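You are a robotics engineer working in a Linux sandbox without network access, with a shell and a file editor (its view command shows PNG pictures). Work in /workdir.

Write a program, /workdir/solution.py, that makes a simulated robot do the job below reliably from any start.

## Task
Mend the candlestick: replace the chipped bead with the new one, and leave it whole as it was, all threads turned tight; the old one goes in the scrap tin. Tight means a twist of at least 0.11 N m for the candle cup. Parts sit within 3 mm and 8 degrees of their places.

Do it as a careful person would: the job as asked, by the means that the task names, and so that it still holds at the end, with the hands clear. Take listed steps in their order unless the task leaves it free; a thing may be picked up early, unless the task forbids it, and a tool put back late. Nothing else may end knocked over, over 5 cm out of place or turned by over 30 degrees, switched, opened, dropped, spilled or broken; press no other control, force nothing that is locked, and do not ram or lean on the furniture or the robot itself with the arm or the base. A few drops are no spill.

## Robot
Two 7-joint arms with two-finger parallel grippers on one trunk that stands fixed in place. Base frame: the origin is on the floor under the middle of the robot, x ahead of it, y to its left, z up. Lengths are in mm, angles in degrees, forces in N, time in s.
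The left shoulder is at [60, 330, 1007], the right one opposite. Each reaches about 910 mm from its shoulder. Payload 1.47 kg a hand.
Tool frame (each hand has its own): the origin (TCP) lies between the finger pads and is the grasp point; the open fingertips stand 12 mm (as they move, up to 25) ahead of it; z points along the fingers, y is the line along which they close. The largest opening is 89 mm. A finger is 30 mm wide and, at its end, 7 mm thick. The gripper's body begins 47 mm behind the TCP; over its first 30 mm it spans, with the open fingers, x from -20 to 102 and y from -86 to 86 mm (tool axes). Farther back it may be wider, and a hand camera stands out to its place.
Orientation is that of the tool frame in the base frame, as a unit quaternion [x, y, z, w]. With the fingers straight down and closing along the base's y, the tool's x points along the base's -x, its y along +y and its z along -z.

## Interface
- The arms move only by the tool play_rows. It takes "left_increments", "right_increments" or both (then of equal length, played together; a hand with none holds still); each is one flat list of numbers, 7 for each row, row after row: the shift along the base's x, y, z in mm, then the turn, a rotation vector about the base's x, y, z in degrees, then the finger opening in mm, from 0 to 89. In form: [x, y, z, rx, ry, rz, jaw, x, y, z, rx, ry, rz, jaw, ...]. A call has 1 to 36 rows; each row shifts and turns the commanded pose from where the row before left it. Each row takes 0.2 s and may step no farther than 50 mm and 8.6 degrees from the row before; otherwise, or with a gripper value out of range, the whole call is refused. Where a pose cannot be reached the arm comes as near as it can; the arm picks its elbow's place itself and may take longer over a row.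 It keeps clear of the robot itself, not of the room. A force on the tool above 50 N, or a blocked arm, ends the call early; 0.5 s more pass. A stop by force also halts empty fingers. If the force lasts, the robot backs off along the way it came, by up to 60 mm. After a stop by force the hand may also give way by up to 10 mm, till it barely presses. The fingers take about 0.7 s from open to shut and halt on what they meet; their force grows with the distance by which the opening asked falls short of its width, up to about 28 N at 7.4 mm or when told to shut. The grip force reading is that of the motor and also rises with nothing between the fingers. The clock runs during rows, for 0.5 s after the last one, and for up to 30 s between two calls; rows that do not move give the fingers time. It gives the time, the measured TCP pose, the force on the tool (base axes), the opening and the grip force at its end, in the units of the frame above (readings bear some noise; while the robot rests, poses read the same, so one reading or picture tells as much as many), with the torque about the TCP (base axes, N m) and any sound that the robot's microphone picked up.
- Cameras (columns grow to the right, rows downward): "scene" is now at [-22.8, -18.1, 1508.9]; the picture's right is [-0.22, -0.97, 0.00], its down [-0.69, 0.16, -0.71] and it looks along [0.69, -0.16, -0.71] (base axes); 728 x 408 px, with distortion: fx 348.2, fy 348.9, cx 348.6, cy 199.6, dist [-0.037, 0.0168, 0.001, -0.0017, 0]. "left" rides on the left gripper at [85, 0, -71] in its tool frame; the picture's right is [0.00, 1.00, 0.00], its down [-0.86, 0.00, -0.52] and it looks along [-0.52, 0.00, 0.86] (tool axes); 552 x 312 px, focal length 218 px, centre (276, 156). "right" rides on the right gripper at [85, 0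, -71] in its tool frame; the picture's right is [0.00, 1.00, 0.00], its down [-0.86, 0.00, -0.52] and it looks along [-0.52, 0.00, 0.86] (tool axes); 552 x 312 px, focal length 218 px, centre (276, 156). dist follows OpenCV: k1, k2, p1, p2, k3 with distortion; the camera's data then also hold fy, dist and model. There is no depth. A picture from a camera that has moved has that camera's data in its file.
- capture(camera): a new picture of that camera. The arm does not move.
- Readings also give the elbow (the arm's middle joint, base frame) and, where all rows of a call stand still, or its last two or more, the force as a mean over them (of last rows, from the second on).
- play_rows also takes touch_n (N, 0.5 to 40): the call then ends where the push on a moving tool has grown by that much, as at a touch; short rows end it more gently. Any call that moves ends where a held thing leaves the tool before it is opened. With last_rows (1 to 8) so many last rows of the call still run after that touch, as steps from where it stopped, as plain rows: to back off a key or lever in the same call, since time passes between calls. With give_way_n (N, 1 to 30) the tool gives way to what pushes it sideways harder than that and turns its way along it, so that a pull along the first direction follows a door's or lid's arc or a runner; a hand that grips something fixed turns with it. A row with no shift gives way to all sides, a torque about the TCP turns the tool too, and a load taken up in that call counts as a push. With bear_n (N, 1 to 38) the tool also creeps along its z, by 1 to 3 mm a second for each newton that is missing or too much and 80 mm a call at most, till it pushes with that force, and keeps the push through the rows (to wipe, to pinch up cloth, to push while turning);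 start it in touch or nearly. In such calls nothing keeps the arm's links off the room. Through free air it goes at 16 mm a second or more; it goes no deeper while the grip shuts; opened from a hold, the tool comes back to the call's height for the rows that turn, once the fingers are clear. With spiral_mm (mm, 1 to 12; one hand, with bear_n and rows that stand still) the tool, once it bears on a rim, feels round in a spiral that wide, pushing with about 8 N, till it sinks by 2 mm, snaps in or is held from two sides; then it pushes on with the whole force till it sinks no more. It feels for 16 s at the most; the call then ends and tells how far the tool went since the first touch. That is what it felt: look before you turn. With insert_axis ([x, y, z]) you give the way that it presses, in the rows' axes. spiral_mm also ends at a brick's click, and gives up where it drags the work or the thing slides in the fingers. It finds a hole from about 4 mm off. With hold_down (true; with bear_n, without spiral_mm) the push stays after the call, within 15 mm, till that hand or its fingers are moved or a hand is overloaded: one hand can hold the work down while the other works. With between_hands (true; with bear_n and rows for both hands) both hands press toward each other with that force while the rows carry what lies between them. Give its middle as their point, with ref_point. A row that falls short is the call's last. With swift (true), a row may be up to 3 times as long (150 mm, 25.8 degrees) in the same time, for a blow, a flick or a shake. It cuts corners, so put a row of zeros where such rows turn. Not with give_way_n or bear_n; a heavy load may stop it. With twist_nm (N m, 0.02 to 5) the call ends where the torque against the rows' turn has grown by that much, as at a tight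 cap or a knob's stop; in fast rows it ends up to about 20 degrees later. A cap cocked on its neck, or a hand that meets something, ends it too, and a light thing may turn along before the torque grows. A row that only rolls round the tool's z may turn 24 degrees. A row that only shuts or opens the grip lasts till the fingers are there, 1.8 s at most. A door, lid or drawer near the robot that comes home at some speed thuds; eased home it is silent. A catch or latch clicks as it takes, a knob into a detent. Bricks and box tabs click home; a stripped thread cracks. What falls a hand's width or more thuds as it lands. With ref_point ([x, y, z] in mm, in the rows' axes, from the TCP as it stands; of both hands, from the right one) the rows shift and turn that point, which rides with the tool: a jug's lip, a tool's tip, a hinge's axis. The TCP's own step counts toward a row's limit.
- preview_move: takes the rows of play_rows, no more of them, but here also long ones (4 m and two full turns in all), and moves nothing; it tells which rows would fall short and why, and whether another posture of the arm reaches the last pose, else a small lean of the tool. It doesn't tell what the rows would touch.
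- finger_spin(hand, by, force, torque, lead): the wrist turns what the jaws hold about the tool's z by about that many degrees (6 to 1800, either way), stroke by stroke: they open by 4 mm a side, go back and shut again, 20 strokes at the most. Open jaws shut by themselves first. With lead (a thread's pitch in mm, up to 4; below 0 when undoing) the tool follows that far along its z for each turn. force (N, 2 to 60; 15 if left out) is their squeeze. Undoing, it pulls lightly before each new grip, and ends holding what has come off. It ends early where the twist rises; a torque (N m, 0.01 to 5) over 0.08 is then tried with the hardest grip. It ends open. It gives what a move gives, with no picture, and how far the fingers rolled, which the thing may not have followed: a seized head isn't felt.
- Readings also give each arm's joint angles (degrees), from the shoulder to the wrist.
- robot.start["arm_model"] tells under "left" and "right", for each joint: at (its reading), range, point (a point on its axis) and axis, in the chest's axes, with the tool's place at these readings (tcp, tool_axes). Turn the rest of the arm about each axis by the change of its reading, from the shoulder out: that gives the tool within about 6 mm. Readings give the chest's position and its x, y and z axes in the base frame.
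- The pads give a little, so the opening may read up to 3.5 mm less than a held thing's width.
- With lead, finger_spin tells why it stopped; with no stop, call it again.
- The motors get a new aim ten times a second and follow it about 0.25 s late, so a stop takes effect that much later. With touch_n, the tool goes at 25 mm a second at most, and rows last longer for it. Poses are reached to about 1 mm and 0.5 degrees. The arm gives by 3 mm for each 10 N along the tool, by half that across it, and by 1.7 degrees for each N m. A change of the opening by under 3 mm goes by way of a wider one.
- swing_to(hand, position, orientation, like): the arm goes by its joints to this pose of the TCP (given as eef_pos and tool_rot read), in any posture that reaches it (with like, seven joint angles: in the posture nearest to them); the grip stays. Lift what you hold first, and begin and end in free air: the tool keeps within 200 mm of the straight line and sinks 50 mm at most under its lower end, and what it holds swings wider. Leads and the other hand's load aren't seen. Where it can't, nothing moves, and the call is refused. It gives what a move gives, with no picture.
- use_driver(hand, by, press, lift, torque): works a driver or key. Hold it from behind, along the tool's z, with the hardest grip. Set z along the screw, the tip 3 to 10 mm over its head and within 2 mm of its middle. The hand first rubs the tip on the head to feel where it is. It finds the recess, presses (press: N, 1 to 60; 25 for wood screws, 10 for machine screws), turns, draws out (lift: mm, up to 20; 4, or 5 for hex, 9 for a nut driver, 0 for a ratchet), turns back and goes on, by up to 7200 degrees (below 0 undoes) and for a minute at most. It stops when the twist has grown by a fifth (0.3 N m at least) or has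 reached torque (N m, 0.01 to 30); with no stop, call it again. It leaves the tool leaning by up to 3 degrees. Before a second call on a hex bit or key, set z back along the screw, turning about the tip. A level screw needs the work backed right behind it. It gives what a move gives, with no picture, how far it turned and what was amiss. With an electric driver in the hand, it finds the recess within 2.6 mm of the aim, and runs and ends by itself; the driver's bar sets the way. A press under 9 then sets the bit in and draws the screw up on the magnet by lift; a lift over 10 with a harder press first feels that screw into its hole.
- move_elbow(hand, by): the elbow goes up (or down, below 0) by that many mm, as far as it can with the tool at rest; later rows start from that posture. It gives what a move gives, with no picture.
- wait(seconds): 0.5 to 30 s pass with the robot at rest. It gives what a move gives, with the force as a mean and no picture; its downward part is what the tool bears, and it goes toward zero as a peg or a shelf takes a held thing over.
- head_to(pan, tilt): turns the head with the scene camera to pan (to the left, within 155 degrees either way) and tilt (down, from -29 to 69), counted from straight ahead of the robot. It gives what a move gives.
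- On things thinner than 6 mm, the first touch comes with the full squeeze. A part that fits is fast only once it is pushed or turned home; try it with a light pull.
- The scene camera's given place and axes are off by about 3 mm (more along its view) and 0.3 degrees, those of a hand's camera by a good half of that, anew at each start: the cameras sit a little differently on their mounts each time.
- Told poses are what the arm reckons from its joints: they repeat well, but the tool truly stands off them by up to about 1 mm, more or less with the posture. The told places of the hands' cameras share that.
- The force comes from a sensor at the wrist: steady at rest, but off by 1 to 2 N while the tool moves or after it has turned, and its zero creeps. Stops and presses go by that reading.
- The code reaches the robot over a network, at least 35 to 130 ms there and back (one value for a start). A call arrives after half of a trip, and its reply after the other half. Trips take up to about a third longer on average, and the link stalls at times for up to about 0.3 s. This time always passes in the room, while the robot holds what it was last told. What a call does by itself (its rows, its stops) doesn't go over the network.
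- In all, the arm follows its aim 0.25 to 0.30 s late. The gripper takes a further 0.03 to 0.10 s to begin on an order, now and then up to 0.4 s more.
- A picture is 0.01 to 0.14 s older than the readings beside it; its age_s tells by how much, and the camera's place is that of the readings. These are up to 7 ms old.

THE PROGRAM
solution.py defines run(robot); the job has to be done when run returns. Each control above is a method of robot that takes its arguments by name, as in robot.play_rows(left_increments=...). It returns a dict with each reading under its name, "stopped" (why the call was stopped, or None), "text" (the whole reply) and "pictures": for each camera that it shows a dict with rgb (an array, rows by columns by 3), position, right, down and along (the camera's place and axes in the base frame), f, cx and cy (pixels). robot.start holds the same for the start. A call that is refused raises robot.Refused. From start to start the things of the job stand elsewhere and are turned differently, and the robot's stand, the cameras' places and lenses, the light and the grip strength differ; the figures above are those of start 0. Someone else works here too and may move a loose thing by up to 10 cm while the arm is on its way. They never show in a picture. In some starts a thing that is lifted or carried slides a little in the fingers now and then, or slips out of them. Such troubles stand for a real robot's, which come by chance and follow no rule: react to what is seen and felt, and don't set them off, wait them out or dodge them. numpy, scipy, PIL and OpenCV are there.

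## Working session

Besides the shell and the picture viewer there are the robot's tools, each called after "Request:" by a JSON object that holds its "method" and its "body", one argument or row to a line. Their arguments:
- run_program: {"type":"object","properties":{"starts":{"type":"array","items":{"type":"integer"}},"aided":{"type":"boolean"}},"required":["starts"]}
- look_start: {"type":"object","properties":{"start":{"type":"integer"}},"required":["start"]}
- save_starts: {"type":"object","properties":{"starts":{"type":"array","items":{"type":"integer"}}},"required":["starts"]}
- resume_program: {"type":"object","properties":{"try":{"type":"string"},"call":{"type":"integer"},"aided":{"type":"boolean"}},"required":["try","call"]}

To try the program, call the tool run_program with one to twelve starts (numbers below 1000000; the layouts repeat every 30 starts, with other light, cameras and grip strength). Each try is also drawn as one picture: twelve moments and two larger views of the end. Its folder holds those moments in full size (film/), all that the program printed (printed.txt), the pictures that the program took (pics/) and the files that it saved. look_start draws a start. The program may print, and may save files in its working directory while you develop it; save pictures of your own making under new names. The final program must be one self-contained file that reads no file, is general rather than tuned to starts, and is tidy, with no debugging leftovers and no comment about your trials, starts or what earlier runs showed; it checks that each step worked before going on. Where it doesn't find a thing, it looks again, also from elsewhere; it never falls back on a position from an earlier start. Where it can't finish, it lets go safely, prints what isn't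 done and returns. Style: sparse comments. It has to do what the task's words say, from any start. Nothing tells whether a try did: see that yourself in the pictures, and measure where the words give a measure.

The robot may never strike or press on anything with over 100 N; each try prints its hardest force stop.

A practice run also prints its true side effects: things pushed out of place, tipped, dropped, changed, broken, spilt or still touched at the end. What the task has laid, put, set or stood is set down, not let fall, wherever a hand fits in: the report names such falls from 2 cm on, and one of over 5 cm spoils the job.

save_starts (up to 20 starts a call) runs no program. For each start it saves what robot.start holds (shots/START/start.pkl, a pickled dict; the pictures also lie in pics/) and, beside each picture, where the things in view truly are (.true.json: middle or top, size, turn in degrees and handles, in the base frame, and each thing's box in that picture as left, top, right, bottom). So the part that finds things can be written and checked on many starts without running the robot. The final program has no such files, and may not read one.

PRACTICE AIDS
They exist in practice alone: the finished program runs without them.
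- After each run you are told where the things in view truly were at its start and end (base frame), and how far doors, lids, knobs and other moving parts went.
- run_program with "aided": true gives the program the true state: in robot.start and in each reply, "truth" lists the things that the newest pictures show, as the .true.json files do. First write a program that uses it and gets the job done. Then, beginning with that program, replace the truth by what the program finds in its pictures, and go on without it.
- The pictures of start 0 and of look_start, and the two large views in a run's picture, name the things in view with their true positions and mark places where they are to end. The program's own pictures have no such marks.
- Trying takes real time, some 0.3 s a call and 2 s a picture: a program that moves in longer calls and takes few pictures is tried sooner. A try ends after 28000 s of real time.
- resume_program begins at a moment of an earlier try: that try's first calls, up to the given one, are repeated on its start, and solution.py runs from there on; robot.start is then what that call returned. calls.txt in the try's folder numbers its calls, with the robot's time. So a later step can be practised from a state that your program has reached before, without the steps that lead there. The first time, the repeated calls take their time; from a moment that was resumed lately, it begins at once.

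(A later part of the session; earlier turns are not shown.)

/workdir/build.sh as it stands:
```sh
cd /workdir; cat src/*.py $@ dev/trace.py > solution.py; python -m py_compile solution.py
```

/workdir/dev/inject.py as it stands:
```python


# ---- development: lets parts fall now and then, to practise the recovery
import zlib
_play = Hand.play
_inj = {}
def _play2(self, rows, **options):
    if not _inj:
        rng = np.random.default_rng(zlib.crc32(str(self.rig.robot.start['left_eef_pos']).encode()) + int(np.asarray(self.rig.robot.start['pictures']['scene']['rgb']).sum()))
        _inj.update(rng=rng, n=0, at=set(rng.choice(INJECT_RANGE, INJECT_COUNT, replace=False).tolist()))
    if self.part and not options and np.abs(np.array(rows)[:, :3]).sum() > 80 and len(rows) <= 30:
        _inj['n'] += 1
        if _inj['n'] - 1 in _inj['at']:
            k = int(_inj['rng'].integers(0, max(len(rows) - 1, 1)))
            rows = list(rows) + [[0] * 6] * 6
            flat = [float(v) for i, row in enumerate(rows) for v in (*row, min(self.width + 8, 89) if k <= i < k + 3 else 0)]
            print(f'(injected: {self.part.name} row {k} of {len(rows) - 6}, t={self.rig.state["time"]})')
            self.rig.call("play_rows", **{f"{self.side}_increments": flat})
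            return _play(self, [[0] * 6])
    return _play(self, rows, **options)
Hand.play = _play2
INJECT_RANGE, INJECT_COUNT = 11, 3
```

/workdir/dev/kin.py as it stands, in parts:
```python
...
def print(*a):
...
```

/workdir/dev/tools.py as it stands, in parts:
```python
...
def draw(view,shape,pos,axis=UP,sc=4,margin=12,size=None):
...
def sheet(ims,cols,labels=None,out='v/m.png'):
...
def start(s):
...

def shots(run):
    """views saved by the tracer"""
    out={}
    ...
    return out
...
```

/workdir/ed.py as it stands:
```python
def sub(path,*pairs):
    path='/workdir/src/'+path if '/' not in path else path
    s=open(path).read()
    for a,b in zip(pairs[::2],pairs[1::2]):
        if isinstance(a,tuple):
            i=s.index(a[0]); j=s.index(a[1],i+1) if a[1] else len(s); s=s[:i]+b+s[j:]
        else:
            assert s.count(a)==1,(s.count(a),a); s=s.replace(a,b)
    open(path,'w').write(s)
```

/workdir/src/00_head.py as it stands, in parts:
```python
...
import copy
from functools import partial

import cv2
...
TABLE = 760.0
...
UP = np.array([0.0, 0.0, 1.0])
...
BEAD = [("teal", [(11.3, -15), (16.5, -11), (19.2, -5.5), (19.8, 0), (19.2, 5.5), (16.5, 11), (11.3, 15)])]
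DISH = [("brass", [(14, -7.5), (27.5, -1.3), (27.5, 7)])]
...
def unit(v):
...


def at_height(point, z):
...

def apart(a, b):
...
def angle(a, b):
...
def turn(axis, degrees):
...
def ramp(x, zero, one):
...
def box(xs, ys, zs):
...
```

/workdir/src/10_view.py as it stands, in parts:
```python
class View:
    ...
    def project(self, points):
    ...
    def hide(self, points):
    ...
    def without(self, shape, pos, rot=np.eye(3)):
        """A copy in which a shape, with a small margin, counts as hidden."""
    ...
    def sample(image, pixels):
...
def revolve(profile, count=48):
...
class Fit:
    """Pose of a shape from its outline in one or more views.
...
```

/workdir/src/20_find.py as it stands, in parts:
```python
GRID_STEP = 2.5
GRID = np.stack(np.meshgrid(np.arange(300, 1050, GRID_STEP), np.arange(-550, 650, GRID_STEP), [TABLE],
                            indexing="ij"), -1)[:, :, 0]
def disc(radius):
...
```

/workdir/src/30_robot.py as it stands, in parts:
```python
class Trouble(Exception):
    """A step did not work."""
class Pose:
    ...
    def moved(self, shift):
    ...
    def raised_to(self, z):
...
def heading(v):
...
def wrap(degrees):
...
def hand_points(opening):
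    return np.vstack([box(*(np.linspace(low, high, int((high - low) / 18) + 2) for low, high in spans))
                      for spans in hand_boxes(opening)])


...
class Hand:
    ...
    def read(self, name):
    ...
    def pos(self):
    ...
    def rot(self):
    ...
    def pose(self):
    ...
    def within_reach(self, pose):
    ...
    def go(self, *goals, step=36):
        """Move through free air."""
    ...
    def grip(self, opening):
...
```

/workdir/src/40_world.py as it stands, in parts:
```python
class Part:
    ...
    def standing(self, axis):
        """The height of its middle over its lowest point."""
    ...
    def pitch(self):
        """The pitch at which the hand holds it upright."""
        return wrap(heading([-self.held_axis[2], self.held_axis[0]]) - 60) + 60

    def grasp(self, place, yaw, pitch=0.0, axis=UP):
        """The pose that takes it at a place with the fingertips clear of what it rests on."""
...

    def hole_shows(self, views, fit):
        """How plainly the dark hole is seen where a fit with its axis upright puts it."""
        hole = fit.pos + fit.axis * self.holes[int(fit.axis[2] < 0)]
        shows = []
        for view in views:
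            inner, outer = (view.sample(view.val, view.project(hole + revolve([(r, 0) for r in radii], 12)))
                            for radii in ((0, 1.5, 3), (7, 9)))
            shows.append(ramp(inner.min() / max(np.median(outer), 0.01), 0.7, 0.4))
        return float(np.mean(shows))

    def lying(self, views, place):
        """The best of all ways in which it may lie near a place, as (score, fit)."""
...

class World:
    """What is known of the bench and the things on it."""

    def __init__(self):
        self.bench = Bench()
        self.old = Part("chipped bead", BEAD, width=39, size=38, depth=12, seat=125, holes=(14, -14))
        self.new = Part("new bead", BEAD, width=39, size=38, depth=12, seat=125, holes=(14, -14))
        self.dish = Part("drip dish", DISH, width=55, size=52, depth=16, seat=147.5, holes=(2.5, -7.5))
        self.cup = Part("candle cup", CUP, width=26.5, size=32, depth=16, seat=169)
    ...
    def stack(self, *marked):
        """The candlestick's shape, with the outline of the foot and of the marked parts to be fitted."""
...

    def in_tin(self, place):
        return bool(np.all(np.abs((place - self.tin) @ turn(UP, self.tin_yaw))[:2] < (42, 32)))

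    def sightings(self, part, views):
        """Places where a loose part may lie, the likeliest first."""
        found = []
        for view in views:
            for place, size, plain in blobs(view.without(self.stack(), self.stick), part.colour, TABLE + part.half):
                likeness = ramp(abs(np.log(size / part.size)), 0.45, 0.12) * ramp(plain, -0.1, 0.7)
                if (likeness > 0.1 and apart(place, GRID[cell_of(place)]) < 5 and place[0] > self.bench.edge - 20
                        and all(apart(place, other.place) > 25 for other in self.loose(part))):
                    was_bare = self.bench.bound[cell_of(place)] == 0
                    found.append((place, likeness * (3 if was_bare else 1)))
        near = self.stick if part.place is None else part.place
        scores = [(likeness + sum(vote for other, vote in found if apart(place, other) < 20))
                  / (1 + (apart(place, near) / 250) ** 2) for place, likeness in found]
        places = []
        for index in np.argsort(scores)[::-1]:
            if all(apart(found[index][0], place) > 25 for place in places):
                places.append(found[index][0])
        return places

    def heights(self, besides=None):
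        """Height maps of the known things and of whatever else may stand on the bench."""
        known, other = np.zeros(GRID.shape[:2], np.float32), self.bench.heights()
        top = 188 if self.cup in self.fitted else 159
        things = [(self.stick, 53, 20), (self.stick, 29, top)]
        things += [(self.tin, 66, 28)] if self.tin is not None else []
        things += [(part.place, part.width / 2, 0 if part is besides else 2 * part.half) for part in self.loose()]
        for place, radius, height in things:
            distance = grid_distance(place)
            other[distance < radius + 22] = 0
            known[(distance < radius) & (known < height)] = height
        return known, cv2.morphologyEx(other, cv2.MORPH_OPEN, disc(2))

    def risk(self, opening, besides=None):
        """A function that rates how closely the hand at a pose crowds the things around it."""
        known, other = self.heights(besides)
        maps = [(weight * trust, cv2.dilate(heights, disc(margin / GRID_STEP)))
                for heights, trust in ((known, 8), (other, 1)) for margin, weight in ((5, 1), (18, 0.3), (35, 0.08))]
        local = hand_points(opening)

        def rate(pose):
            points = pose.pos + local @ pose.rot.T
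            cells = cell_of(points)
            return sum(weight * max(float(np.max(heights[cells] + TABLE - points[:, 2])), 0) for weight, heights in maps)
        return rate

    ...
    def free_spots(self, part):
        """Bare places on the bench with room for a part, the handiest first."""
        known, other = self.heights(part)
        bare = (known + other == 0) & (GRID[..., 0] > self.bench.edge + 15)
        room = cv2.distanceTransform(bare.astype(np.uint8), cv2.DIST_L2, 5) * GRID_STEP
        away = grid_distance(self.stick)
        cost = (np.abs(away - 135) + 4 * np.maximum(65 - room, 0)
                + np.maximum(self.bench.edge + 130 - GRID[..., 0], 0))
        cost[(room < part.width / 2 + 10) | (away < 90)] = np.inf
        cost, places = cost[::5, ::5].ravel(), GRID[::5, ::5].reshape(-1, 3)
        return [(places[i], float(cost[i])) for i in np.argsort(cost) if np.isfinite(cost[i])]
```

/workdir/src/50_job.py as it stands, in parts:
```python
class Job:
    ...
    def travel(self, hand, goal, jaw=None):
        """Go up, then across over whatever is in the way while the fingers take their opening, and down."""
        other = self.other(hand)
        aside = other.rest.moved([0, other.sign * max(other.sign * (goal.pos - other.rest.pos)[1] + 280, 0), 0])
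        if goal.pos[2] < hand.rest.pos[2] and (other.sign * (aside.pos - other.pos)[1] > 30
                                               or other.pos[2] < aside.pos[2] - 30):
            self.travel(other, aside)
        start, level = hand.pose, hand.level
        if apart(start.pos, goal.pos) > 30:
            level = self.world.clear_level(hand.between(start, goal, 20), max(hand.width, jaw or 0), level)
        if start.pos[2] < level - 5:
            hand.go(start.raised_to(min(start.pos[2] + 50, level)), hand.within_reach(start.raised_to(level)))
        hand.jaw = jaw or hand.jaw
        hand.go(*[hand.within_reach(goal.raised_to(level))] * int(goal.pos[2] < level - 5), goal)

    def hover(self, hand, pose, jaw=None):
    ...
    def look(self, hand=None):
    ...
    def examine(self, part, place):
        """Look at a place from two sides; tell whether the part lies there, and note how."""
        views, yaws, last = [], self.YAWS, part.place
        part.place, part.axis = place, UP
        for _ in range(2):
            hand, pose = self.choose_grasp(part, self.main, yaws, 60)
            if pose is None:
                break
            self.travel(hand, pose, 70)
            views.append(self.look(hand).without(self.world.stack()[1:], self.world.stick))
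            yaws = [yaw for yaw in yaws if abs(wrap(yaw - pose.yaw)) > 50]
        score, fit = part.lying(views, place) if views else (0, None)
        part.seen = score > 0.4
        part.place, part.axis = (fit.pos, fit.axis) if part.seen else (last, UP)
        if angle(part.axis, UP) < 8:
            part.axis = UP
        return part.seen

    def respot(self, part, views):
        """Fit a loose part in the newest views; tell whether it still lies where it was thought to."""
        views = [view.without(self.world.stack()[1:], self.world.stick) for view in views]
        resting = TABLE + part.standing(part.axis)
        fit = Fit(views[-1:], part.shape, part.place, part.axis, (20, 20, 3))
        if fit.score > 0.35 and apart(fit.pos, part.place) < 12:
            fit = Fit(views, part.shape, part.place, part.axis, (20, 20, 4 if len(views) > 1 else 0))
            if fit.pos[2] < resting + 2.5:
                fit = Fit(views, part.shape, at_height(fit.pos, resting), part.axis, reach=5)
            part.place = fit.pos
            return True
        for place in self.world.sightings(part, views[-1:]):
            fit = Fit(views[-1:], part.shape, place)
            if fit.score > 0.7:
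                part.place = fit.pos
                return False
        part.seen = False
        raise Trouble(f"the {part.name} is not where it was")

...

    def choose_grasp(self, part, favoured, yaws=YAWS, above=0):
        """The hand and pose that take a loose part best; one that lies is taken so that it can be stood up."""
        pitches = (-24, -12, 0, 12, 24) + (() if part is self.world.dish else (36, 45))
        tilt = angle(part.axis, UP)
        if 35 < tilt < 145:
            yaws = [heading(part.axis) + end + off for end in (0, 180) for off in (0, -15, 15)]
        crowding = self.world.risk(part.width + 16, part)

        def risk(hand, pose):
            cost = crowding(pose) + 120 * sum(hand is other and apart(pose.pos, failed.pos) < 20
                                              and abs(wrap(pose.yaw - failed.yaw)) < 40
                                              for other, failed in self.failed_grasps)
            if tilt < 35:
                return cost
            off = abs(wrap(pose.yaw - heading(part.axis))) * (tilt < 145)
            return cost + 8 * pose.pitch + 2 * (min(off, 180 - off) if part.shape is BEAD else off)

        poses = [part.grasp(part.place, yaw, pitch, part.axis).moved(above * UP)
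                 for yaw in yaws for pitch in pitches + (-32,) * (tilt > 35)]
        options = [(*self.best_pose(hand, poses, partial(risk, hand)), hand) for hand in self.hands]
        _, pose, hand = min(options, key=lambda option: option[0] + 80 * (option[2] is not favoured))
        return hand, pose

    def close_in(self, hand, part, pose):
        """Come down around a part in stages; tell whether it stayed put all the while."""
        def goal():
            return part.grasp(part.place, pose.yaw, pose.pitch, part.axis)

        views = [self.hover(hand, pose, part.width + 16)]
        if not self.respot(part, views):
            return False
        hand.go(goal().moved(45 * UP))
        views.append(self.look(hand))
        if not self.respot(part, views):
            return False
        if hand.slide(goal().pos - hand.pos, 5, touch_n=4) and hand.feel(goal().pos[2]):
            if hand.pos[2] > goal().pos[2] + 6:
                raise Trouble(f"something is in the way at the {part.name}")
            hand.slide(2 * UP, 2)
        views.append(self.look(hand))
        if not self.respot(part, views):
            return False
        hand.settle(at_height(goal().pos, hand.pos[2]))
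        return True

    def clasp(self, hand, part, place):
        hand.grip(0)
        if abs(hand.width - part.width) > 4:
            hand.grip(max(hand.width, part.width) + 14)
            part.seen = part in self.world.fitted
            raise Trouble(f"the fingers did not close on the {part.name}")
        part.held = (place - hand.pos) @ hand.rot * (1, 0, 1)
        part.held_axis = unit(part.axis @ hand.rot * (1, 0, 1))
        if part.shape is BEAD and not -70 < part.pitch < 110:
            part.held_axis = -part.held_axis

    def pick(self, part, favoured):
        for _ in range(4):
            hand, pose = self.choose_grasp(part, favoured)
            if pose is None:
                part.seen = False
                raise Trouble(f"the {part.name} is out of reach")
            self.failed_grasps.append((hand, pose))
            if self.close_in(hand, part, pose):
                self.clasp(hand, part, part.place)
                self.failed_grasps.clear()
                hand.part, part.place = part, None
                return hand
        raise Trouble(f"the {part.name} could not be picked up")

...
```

```bash
cd /workdir && cat env.py; sed -n 60,80p dev/tools.py; cat > t4.py <<'E'
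from env import *
import re
NAME={'candle':'candle cup','drip':'brass drip dish','chipped':'chipped bead','new':'new bead'}
cases=[]
for run in sorted(glob.glob('runs/02[2-9]_*'))+['runs/018_start22']:
    L=open(run+'/log.txt').read().split('\n'); cur=None; T={}
    D=None
    for l in L:
        m=re.match(r'> examine (\w+) \w+ \[(.*)\]',l)
        if m: cur=(m.group(1),np.array(m.group(2).split(),float),[])
        m=re.match(r'(\d+) \S+ captu',l)
        if m and cur: cur[2].append(int(m.group(1)))
        if l.startswith('< examine') and cur:
            if cur[2]: cases.append((run,)+cur)
            cur=None
ims=[];labs=[]
for run,name,place,ks in cases:
    D=shots(run); st=pickle.load(open(run+'/start.pkl','rb'))
    T={t['name']:t for x in [st]+[D[k] for k in D if k<=ks[-1]] for t in x.get('truth') or []}
    w=World(); w.stick=at_height(T['candlestick foot']['centre'],760); w.tin=at_height(T['scrap tin']['centre'],760); w.tin_yaw=T['scrap tin']['yaw']
    part={'candle':w.cup,'drip':w.dish,'chipped':w.old,'new':w.new}[name]
    w.fitted=[p for p,n in((w.old,'chipped'),(w.new,'new'),(w.dish,'drip'),(w.cup,'candle')) if T[NAME[n]]['centre'][2]>870 and p is not part]
    part.place=place
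    views=[w.unblocked(D[k]['view'](),place) if hasattr(w,'unblocked') else D[k]['view']().without(w.stack()[1:],w.stick) for k in ks]
    s,fit=part.lying(views,place); t=T[NAME[name]]
    print(run[5:],name,ks,'true z',t['centre'][2],'tilt',t['tilt'],'| s%.2f'%s,'err',fit.pos-t['centre'],'tilt %.0f'%angle(fit.axis,UP))
    if len(sys.argv)>1 and name in sys.argv[1:]:
        for v in views: ims.append(draw(v,part.shape,fit.pos,fit.axis,size=150)); labs.append(f'{run[-2:]} {ks[0]} {t["tilt"]:.0f}')
if ims: sheet(ims,8,labs)
E
python t4.py chipped new
```

```text
import glob
for f in sorted(glob.glob('/workdir/src/*.py'))+['/workdir/dev/tools.py']: exec(compile(open(f).read(),f,'exec'))
    w.stick=at_height(T['candlestick foot']['centre'],760); w.tin=at_height(T['scrap tin']['centre'],760); w.tin_yaw=T['scrap tin']['yaw']
    for p,n in zip(w.parts,('chipped bead','new bead','brass drip dish','candle cup')):
        if n in T and T[n]['centre'][2]<800: p.place=vec(*T[n]['centre'])
    w.fitted=[p for p,n in zip(w.parts,('chipped bead','new bead','brass drip dish','candle cup')) if n in T and abs(T[n]['centre'][2]-760-p.seat)<7]
    return w,vs
def mapim(w,sc=2):
    k,o=w.heights()
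    im=cv2.applyColorMap(np.clip(o,0,255).astype(np.uint8),cv2.COLORMAP_JET); im[o==0]=0; im[k>0]=255
    im[GRID[...,0]<w.bench.edge]=60
    for y in (330,-330): im[np.abs(grid_distance((60,y))-700)<1.5]=(255,0,255)
    for p,c in w.free_spots(w.dish): im[cell_of(p)]=(0,255,0)
    return cv2.resize(np.ascontiguousarray(im[::-1,::-1][50:260,50:400]),None,fx=sc,fy=sc,interpolation=0)
022_start60 candle [75, 78] true z 774.0 tilt 91 | s0.80 err [-0.18  0.24  0.6 ] tilt 85
022_start60 chipped [112, 115] true z 775.0 tilt 180 | s0.79 err [-0.47 -1.34  1.22] tilt 91
022_start60 new [165, 168] true z 775.0 tilt 0 | s1.19 err [-0.4  -1.17  0.38] tilt 5
022_start60 candle [229, 232] true z 779.0 tilt 0 | s1.00 err [-0.84 -1.02  0.18] tilt 1
022_start61 new [117, 120] true z 775.0 tilt 0 | s1.19 err [-0.65  1.2  -2.77] tilt 7
022_start61 drip [157, 160] true z 767.0 tilt 0 | s1.18 err [-0.03  0.5  -2.53] tilt 2
022_start61 drip [181, 184] true z 767.0 tilt 0 | s1.19 err [-0.26  0.74 -3.64] tilt 3
022_start62 drip [87, 90] true z 767.0 tilt 0 | s1.19 err [ 0.85 -0.92 -2.83] tilt 1
022_start62 chipped [109, 113] true z 775.0 tilt 0 | s0.67 err [ 2.08 -2.43 -3.22] tilt 82
022_start62 chipped [133, 136] true z 775.0 tilt 0 | s0.69 err [ 2.18 -2.08 -1.96] tilt 63
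022_start62 chipped [159, 162] true z 775.0 tilt 0 | s0.68 err [ 1.91 -1.07 -2.11] tilt 70
022_start62 chipped [217, 221] true z 775.0 tilt 0 | s0.67 err [ 0.44 -1.85 -3.26] tilt 91
022_start63 candle [75, 78] true z 779.0 tilt 0 | s0.99 err [-0.34  0.11 -0.65] tilt 1
022_start63 drip [97, 101] true z 767.0 tilt 0 | s1.12 err [ 0.9  -0.19 -0.29] tilt 4
022_start63 chipped [121, 124] true z 779.0 tilt 42 | s0.65 err [ 0.46  0.65 -0.31] tilt 46
022_start65 drip [87, 90] true z 767.0 tilt 0 | s1.08 err [-1.23  2.68 -0.49] tilt 3
022_start65 new [128, 131] true z 775.0 tilt 0 | s0.81 err [-1.94  1.91  0.07] tilt 7
022_start65 new [152, 155] true z 775.0 tilt 180 | s0.88 err [ 0.35  1.21 -1.92] tilt 7
022_start65 new [181, 184] true z 972.0 tilt 168 | s1.17 err [  13.74   -4.3  -196.71] tilt 3
022_start67 chipped [104, 107] true z 779.0 tilt 0 | s0.78 err [ 2.33  0.82 -0.32] tilt 102
022_start67 new [127, 130] true z 775.0 tilt 180 | s0.84 err [ 1.06  0.11 -1.27] tilt 21
022_start67 drip [168, 171] true z 767.0 tilt 0 | s1.12 err [ 0.15  1.61 -1.35] tilt 1
022_start69 candle [75, 78] true z 779.0 tilt 0 | s0.99 err [-0.56  0.72  0.48] tilt 0
022_start69 chipped [114, 117] true z 779.0 tilt 0 | s0.96 err [-0.39  0.21  1.09] tilt 16
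022_start69 new [137, 140] true z 775.0 tilt 0 | s1.19 err [-1.35  0.04  0.42] tilt 11
022_start69 new [166, 169] true z 775.0 tilt 0 | s1.20 err [-0.89 -0.13  0.36] tilt 2
022_start70 candle [74, 77] true z 779.0 tilt 0 | s0.60 err [-1.46 -3.74 -8.18] tilt 121
022_start70 new [129, 132] true z 781.0 tilt 0 | s0.81 err [-0.57 -0.64 -1.79] tilt 63
022_start70 new [152, 155] true z 781.0 tilt 0 | s0.89 err [1.09 0.37 0.27] tilt 78
022_start70 candle [206, 209] true z 779.0 tilt 0 | s0.64 err [-2.81 -1.78 -6.94] tilt 153
022_start70 candle [232, 235] true z 779.0 tilt 0 | s0.78 err [ -0.24  -7.54 -11.66] tilt 7
018_start22 candle [176, 179] true z 774.0 tilt 90 | s0.90 err [-0.39 -1.49 -0.3 ] tilt 84
018_start22 candle [199, 202] true z 774.0 tilt 90 | s0.97 err [-0.51 -1.04 -0.66] tilt 83
018_start22 candle [228, 231] true z 779.0 tilt 0 | s0.99 err [-0.36 -1.01 -0.81] tilt 1
```

View /workdir/v/m.png

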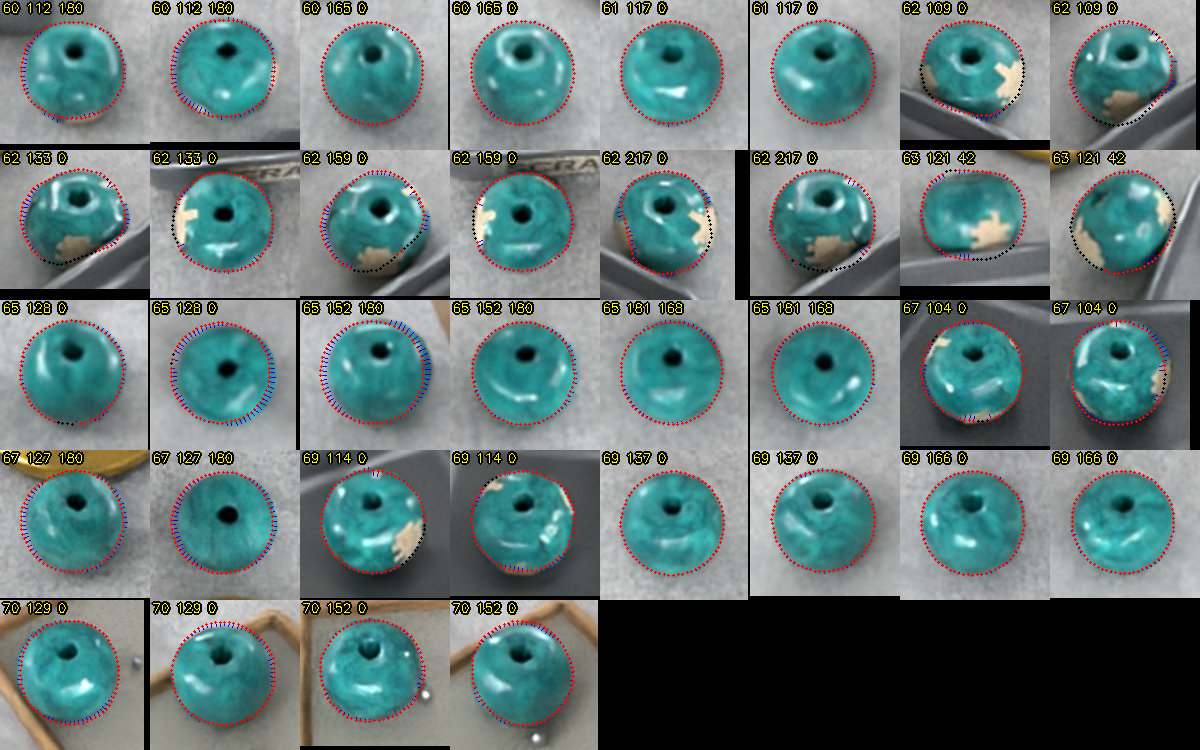

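```bash
cd /workdir && python t4.py candle drip >/dev/null
```

```text
(no output)
```

View /workdir/v/m.png

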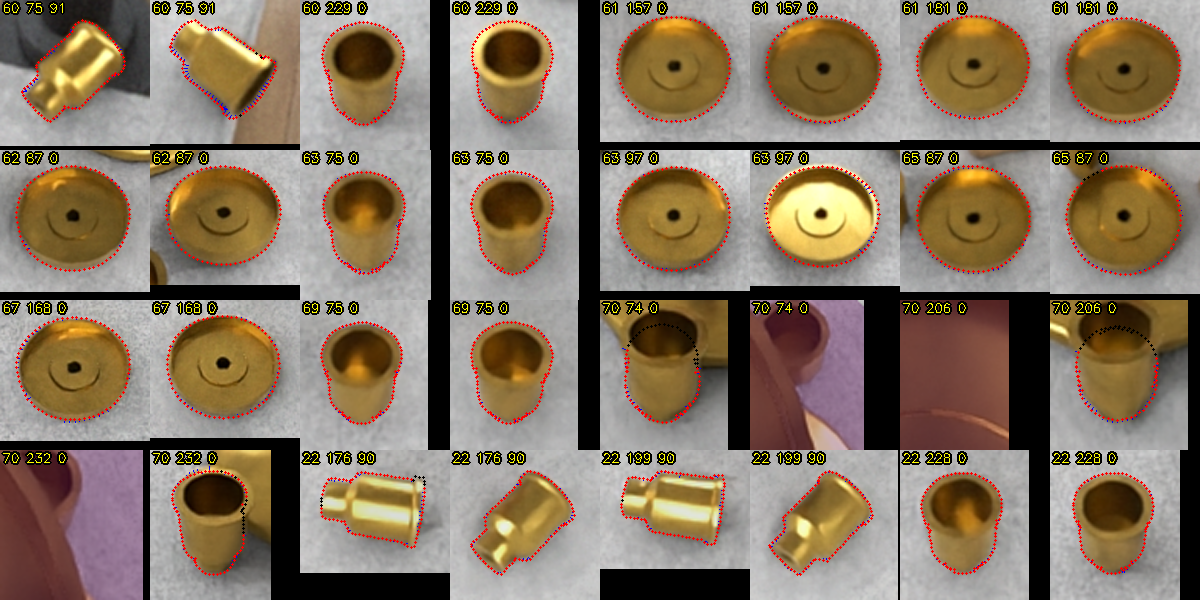

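```bash
cd /workdir && cp -r src /tmp/src_021 && cat > _e.py <<'E'
from ed import sub
sub('40_world.py',
('    def hole_shows','class World'),'''    def hole_shows(self, view, fit):
        """How plainly the dark hole is seen on top of a fit whose axis is upright."""
        fit = Fit([view], self.shape, fit.pos, fit.axis, reach=5)
        hole = fit.pos + fit.axis * self.holes[int(fit.axis[2] < 0)]
        inner, outer = (view.sample(view.val, view.project(hole + revolve([(r, 0) for r in radii], 12)))
                        for radii in ((0, 1.5, 3), (7, 9)))
        return float(ramp(inner.min() / max(np.median(outer), 0.01), 0.6, 0.35)) * (fit.score > 0.3)

    def lying(self, views, place):
        """The best of all ways in which it may lie near a place, as (score, fit)."""
        half_turns = 1 if self.shape is BEAD else 2
        axes = [UP, -UP][:half_turns] + [turn(UP, yaw)[:, 0] for yaw in range(0, 180 * half_turns, 30)]
        rated = []
        for axis in axes[:2] if self.shape is DISH else axes:
            tilt = 1 if axis[2] else 20
            fit = Fit(views, self.shape, at_height(place, TABLE + self.standing(axis)), axis,
                      (20, 20, 1.5), (tilt, tilt), reach=10)
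            trust = 0.7 + max(self.hole_shows(view, fit) for view in views) if self.holes and axis[2] else 1
            rated.append((trust * fit.score, fit))
        return max(rated, key=lambda pair: pair[0])


''',
('    def in_tin','    def sightings'),'''    def off_tin(self, points):
        """How far points lie outside the tin's wall."""
        return np.max(np.abs((points - self.tin) @ turn(UP, self.tin_yaw))[..., :2] - (54, 44), -1)

    def in_tin(self, place):
        return bool(self.off_tin(place) < -12)

    def unblocked(self, view, place):
        """The view without what may stand between the camera and a place on the bench."""
        if apart(view.pos, self.tin) < apart(view.pos, place) and not self.in_tin(place):
            view = view.without([], place)
            view.hide(self.tin + box((-55, 55), (-45, 45), (0, 28)) @ turn(UP, self.tin_yaw).T)
        return view.without(self.stack()[1:], self.stick)

    def stick_in_line(self, pose):
        """How squarely the candlestick stands before or behind what the camera sees at the fingers."""
        along, across, _ = (self.stick - pose.pos) @ turn(UP, pose.yaw)
        return float(ramp(abs(across), 70, 40) * ramp(abs(along - 10), 110, 90))

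''',
'''        things += [(self.tin, 66, 28)] if self.tin is not None else []
''','',
'''        things = [(self.stick, 53, 20), (self.stick, 29, top)]
''','''        things = [(self.stick, 53, 20), (self.stick, 29, top), (self.tin, 66, 0)]
''',
'''known, other = np.zeros(GRID.shape[:2], np.float32), self.bench.heights()''',
'''known, other = np.float32(28) * (np.abs(self.off_tin(GRID) + 2) < 4), self.bench.heights()''',
('        maps = [(weight * trust','        local = hand_points(opening)\n'),'''        maps = [(weight * trust, cv2.dilate(heights, disc(margin / GRID_STEP)))
                for heights, trust in ((known, 8), (other, 1)) for margin, weight in ((5, 1), (18, 0.3), (35, 0.08))]
        maps.append((25, cv2.dilate(known, disc(1))))
''',
'''        bare = (known + other == 0) & (GRID[..., 0] > self.bench.edge + 15)''',
'''        bare = (known + other == 0) & (self.off_tin(GRID) > 10) & (GRID[..., 0] > self.bench.edge + 15)''',
)
sub('30_robot.py','int((high - low) / 18) + 2','int((high - low) / 14) + 2')
sub('50_job.py',
'''            hand.go(start.raised_to(min(start.pos[2] + 50, level)), hand.within_reach(start.raised_to(level)))''',
'''            hand.go(*(hand.within_reach(start.raised_to(z)) for z in (min(start.pos[2] + 50, level), level)))''',
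'''            views.append(self.look(hand).without(self.world.stack()[1:], self.world.stick))''',
'''            views.append(self.world.unblocked(self.look(hand), place))''',
'''        views = [view.without(self.world.stack()[1:], self.world.stick) for view in views]''',
'''        views = [self.world.unblocked(view, part.place) for view in views]''',
'''            if fit.score > 0.7:
''','''            if fit.score > 0.7 and apart(fit.pos, part.place) < 130:
''',
('    def choose_grasp','        options = [(*self.best_pose'),'''    def choose_grasp(self, part, favoured, yaws=YAWS, above=0):
        """The hand and pose that take a loose part best; one that lies is taken so that it can be stood up."""
        pitches = (-24, -12, 0, 12, 24) + (() if part is self.world.dish else (36, 45))
        tilt = angle(part.axis, UP)
        if 35 < tilt < 145:
            yaws = [heading(part.axis) + end + off for end in (0, 180) for off in (0, -15, 15, 75, 90, 105)]
        crowding = self.world.risk(part.width + 16, part)

        def risk(hand, pose):
            failures = sum(apart(pose.pos, failed.pos) < 20 and abs(pose.rot[:, 1] @ failed.rot[:, 1]) > 0.8
                           for failed in self.failed_grasps)
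            cost = crowding(pose) + 100 * self.world.stick_in_line(pose) + 200 * failures
            if tilt < 35:
                return cost
            if part.endwise(pose.rot):
                return cost + 200
            off = abs(wrap(pose.yaw - heading(part.axis))) * (tilt < 145)
            return cost + 8 * pose.pitch + 2 * (min(off, 180 - off) if part.shape is BEAD else off)

        poses = [part.grasp(part.place, yaw, pitch, part.axis).moved(above * UP)
                 for yaw in yaws for pitch in pitches + (-32,) * (tilt > 35)]
''',
'def risk(hand, pose):','def risk(pose):',
'partial(risk, hand)','risk',
'self.failed_grasps.append((hand, pose))','self.failed_grasps.append(pose)',
'views = [self.hover(hand, pose, part.width + 16)]','views = [self.hover(hand, pose, part.breadth(pose.rot) + 16)]',
('    def clasp','        if part.shape is BEAD and not'),'''    def clasp(self, hand, part, place):
        hand.grip(0)
        if abs(hand.width - part.breadth(hand.rot)) > 4:
            hand.grip(max(hand.width, part.width) + 14)
            part.seen = part in self.world.fitted
            raise Trouble(f"the fingers did not close on the {part.name}")
        part.held = (place - hand.pos) @ hand.rot * (1, 0, 1)
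        part.held_axis = unit(part.axis @ hand.rot * ((0, 1, 0) if part.endwise(hand.rot) else (1, 0, 1)))
''')
sub('00_head.py','from functools import partial\n','')
sub('40_world.py',
'''        return wrap(heading([-self.held_axis[2], self.held_axis[0]]) - 60) + 60
''','''        return 0.0 if self.held_axis[1] else wrap(heading([-self.held_axis[2], self.held_axis[0]]) - 60) + 60

    def endwise(self, rot):
        """Whether the fingers of a tool so turned close on its two ends."""
        return abs(self.axis @ rot[:, 1]) > 0.7

    def breadth(self, rot):
        return 2 * self.half if self.endwise(rot) else self.width
''')
E
python _e.py && python t4.py
```

```text
022_start60 candle [75, 78] true z 774.0 tilt 91 | s0.81 err [-0.31  0.09  0.5 ] tilt 86
022_start60 chipped [112, 115] true z 775.0 tilt 180 | s1.21 err [-0.52 -1.05  0.52] tilt 0
022_start60 new [165, 168] true z 775.0 tilt 0 | s1.68 err [-0.38 -1.14  0.29] tilt 0
022_start60 candle [229, 232] true z 779.0 tilt 0 | s1.00 err [-0.83 -1.03  0.15] tilt 0
022_start61 new [117, 120] true z 775.0 tilt 0 | s1.70 err [-0.58  1.26 -2.52] tilt 0
022_start61 drip [157, 160] true z 767.0 tilt 0 | s1.65 err [ 0.12  0.35 -2.02] tilt 0
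022_start61 drip [181, 184] true z 767.0 tilt 0 | s1.62 err [ 0.08  0.58 -2.75] tilt 0
022_start62 drip [87, 90] true z 767.0 tilt 0 | s1.69 err [ 0.84 -1.11 -2.49] tilt 0
022_start62 chipped [109, 113] true z 775.0 tilt 0 | s0.69 err [-0.45 -1.71 -1.1 ] tilt 86
022_start62 chipped [133, 136] true z 775.0 tilt 0 | s1.34 err [ 1.07 -2.2  -3.42] tilt 0
022_start62 chipped [159, 162] true z 775.0 tilt 0 | s1.23 err [ 0.58 -1.61 -4.52] tilt 0
022_start62 chipped [217, 221] true z 775.0 tilt 0 | s0.68 err [-1.19 -0.39 -0.59] tilt 71
022_start63 candle [75, 78] true z 779.0 tilt 0 | s0.99 err [-0.28  0.1  -0.53] tilt 1
022_start63 drip [97, 101] true z 767.0 tilt 0 | s1.53 err [ 0.96 -0.23 -0.57] tilt 1
022_start63 chipped [121, 124] true z 779.0 tilt 42 | s0.67 err [-0.06 -0.31  0.64] tilt 79
022_start65 drip [87, 90] true z 767.0 tilt 0 | s1.43 err [-1.06  2.72 -0.24] tilt 0
022_start65 new [128, 131] true z 775.0 tilt 0 | s1.03 err [-1.92  1.75 -0.16] tilt 0
022_start65 new [152, 155] true z 775.0 tilt 180 | s1.12 err [ 0.27  0.91 -1.34] tilt 0
022_start65 new [181, 184] true z 972.0 tilt 168 | s1.65 err [  13.72   -4.27 -196.77] tilt 0
022_start67 chipped [104, 107] true z 779.0 tilt 0 | s1.31 err [ 0.82  1.98 -2.41] tilt 0
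022_start67 new [127, 130] true z 775.0 tilt 180 | s1.05 err [ 0.74  0.25 -1.45] tilt 0
022_start67 drip [168, 171] true z 767.0 tilt 0 | s1.55 err [ 0.27  1.67 -1.32] tilt 0
022_start69 candle [75, 78] true z 779.0 tilt 0 | s0.99 err [-0.61  0.74  0.42] tilt 0
022_start69 chipped [114, 117] true z 779.0 tilt 0 | s1.34 err [-0.53  0.35 -0.09] tilt 0
022_start69 new [137, 140] true z 775.0 tilt 0 | s1.68 err [-1.43  0.09  0.23] tilt 0
022_start69 new [166, 169] true z 775.0 tilt 0 | s1.70 err [-0.84 -0.13  0.35] tilt 0
022_start70 candle [74, 77] true z 779.0 tilt 0 | s0.58 err [-1.15 -3.84 -5.22] tilt 113
022_start70 new [129, 132] true z 781.0 tilt 0 | s1.25 err [-1.03 -0.81 -2.81] tilt 0
022_start70 new [152, 155] true z 781.0 tilt 0 | s1.40 err [ 0.01  0.15 -1.49] tilt 0
022_start70 candle [206, 209] true z 779.0 tilt 0 | s0.58 err [-2.11 -1.45 -5.08] tilt 116
022_start70 candle [232, 235] true z 779.0 tilt 0 | s0.70 err [ 1.03 -0.17 -1.61] tilt 0
018_start22 candle [176, 179] true z 774.0 tilt 90 | s0.90 err [-0.47 -1.39 -0.46] tilt 84
018_start22 candle [199, 202] true z 774.0 tilt 90 | s0.97 err [-0.37 -1.04 -0.4 ] tilt 84
018_start22 candle [228, 231] true z 779.0 tilt 0 | s0.99 err [-0.34 -1.02 -0.72] tilt 0
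```

```bash
cd /workdir && cat > _e.py <<'E'
from ed import sub
sub('40_world.py',
'((0, 1.5, 3), (7, 9))','((0, 1.5, 3, 4.5), (8, 10))',
('    def unblocked','    def sightings'),'''    def unblocked(self, view, place):
        """The view without what may stand between the camera and a place on the bench."""
        view = view.without(self.stack()[1:], self.stick)
        if apart(view.pos, self.tin) < apart(view.pos, place) and not self.in_tin(place):
            view.hide(self.tin + box((-55, 55), (-45, 45), (0, 28)) @ turn(UP, self.tin_yaw).T)
        return view

    def poor_sight(self, pose):
        """How much the candlestick or the tin is in line with what the camera sees under the fingers."""
        along, across, _ = (self.stick - pose.pos) @ turn(UP, pose.yaw)
        over_tin = self.off_tin(pose.pos + 35 * turn(UP, pose.yaw)[:, 0]) < 0
        return float(ramp(abs(across), 70, 40) * ramp(abs(along - 10), 110, 90) + over_tin)

''')
sub('50_job.py','stick_in_line','poor_sight')
E
python _e.py && python t4.py | grep "62 chip\|63 chip"; sh build.sh dev/inject.py
```

```text
022_start62 chipped [109, 113] true z 775.0 tilt 0 | s0.69 err [-0.45 -1.71 -1.1 ] tilt 86
022_start62 chipped [133, 136] true z 775.0 tilt 0 | s1.34 err [ 1.07 -2.2  -3.42] tilt 0
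022_start62 chipped [159, 162] true z 775.0 tilt 0 | s1.23 err [ 0.58 -1.61 -4.52] tilt 0
022_start62 chipped [217, 221] true z 775.0 tilt 0 | s0.68 err [-1.19 -0.39 -0.59] tilt 71
022_start63 chipped [121, 124] true z 779.0 tilt 42 | s0.67 err [-0.06 -0.31  0.64] tilt 79
```

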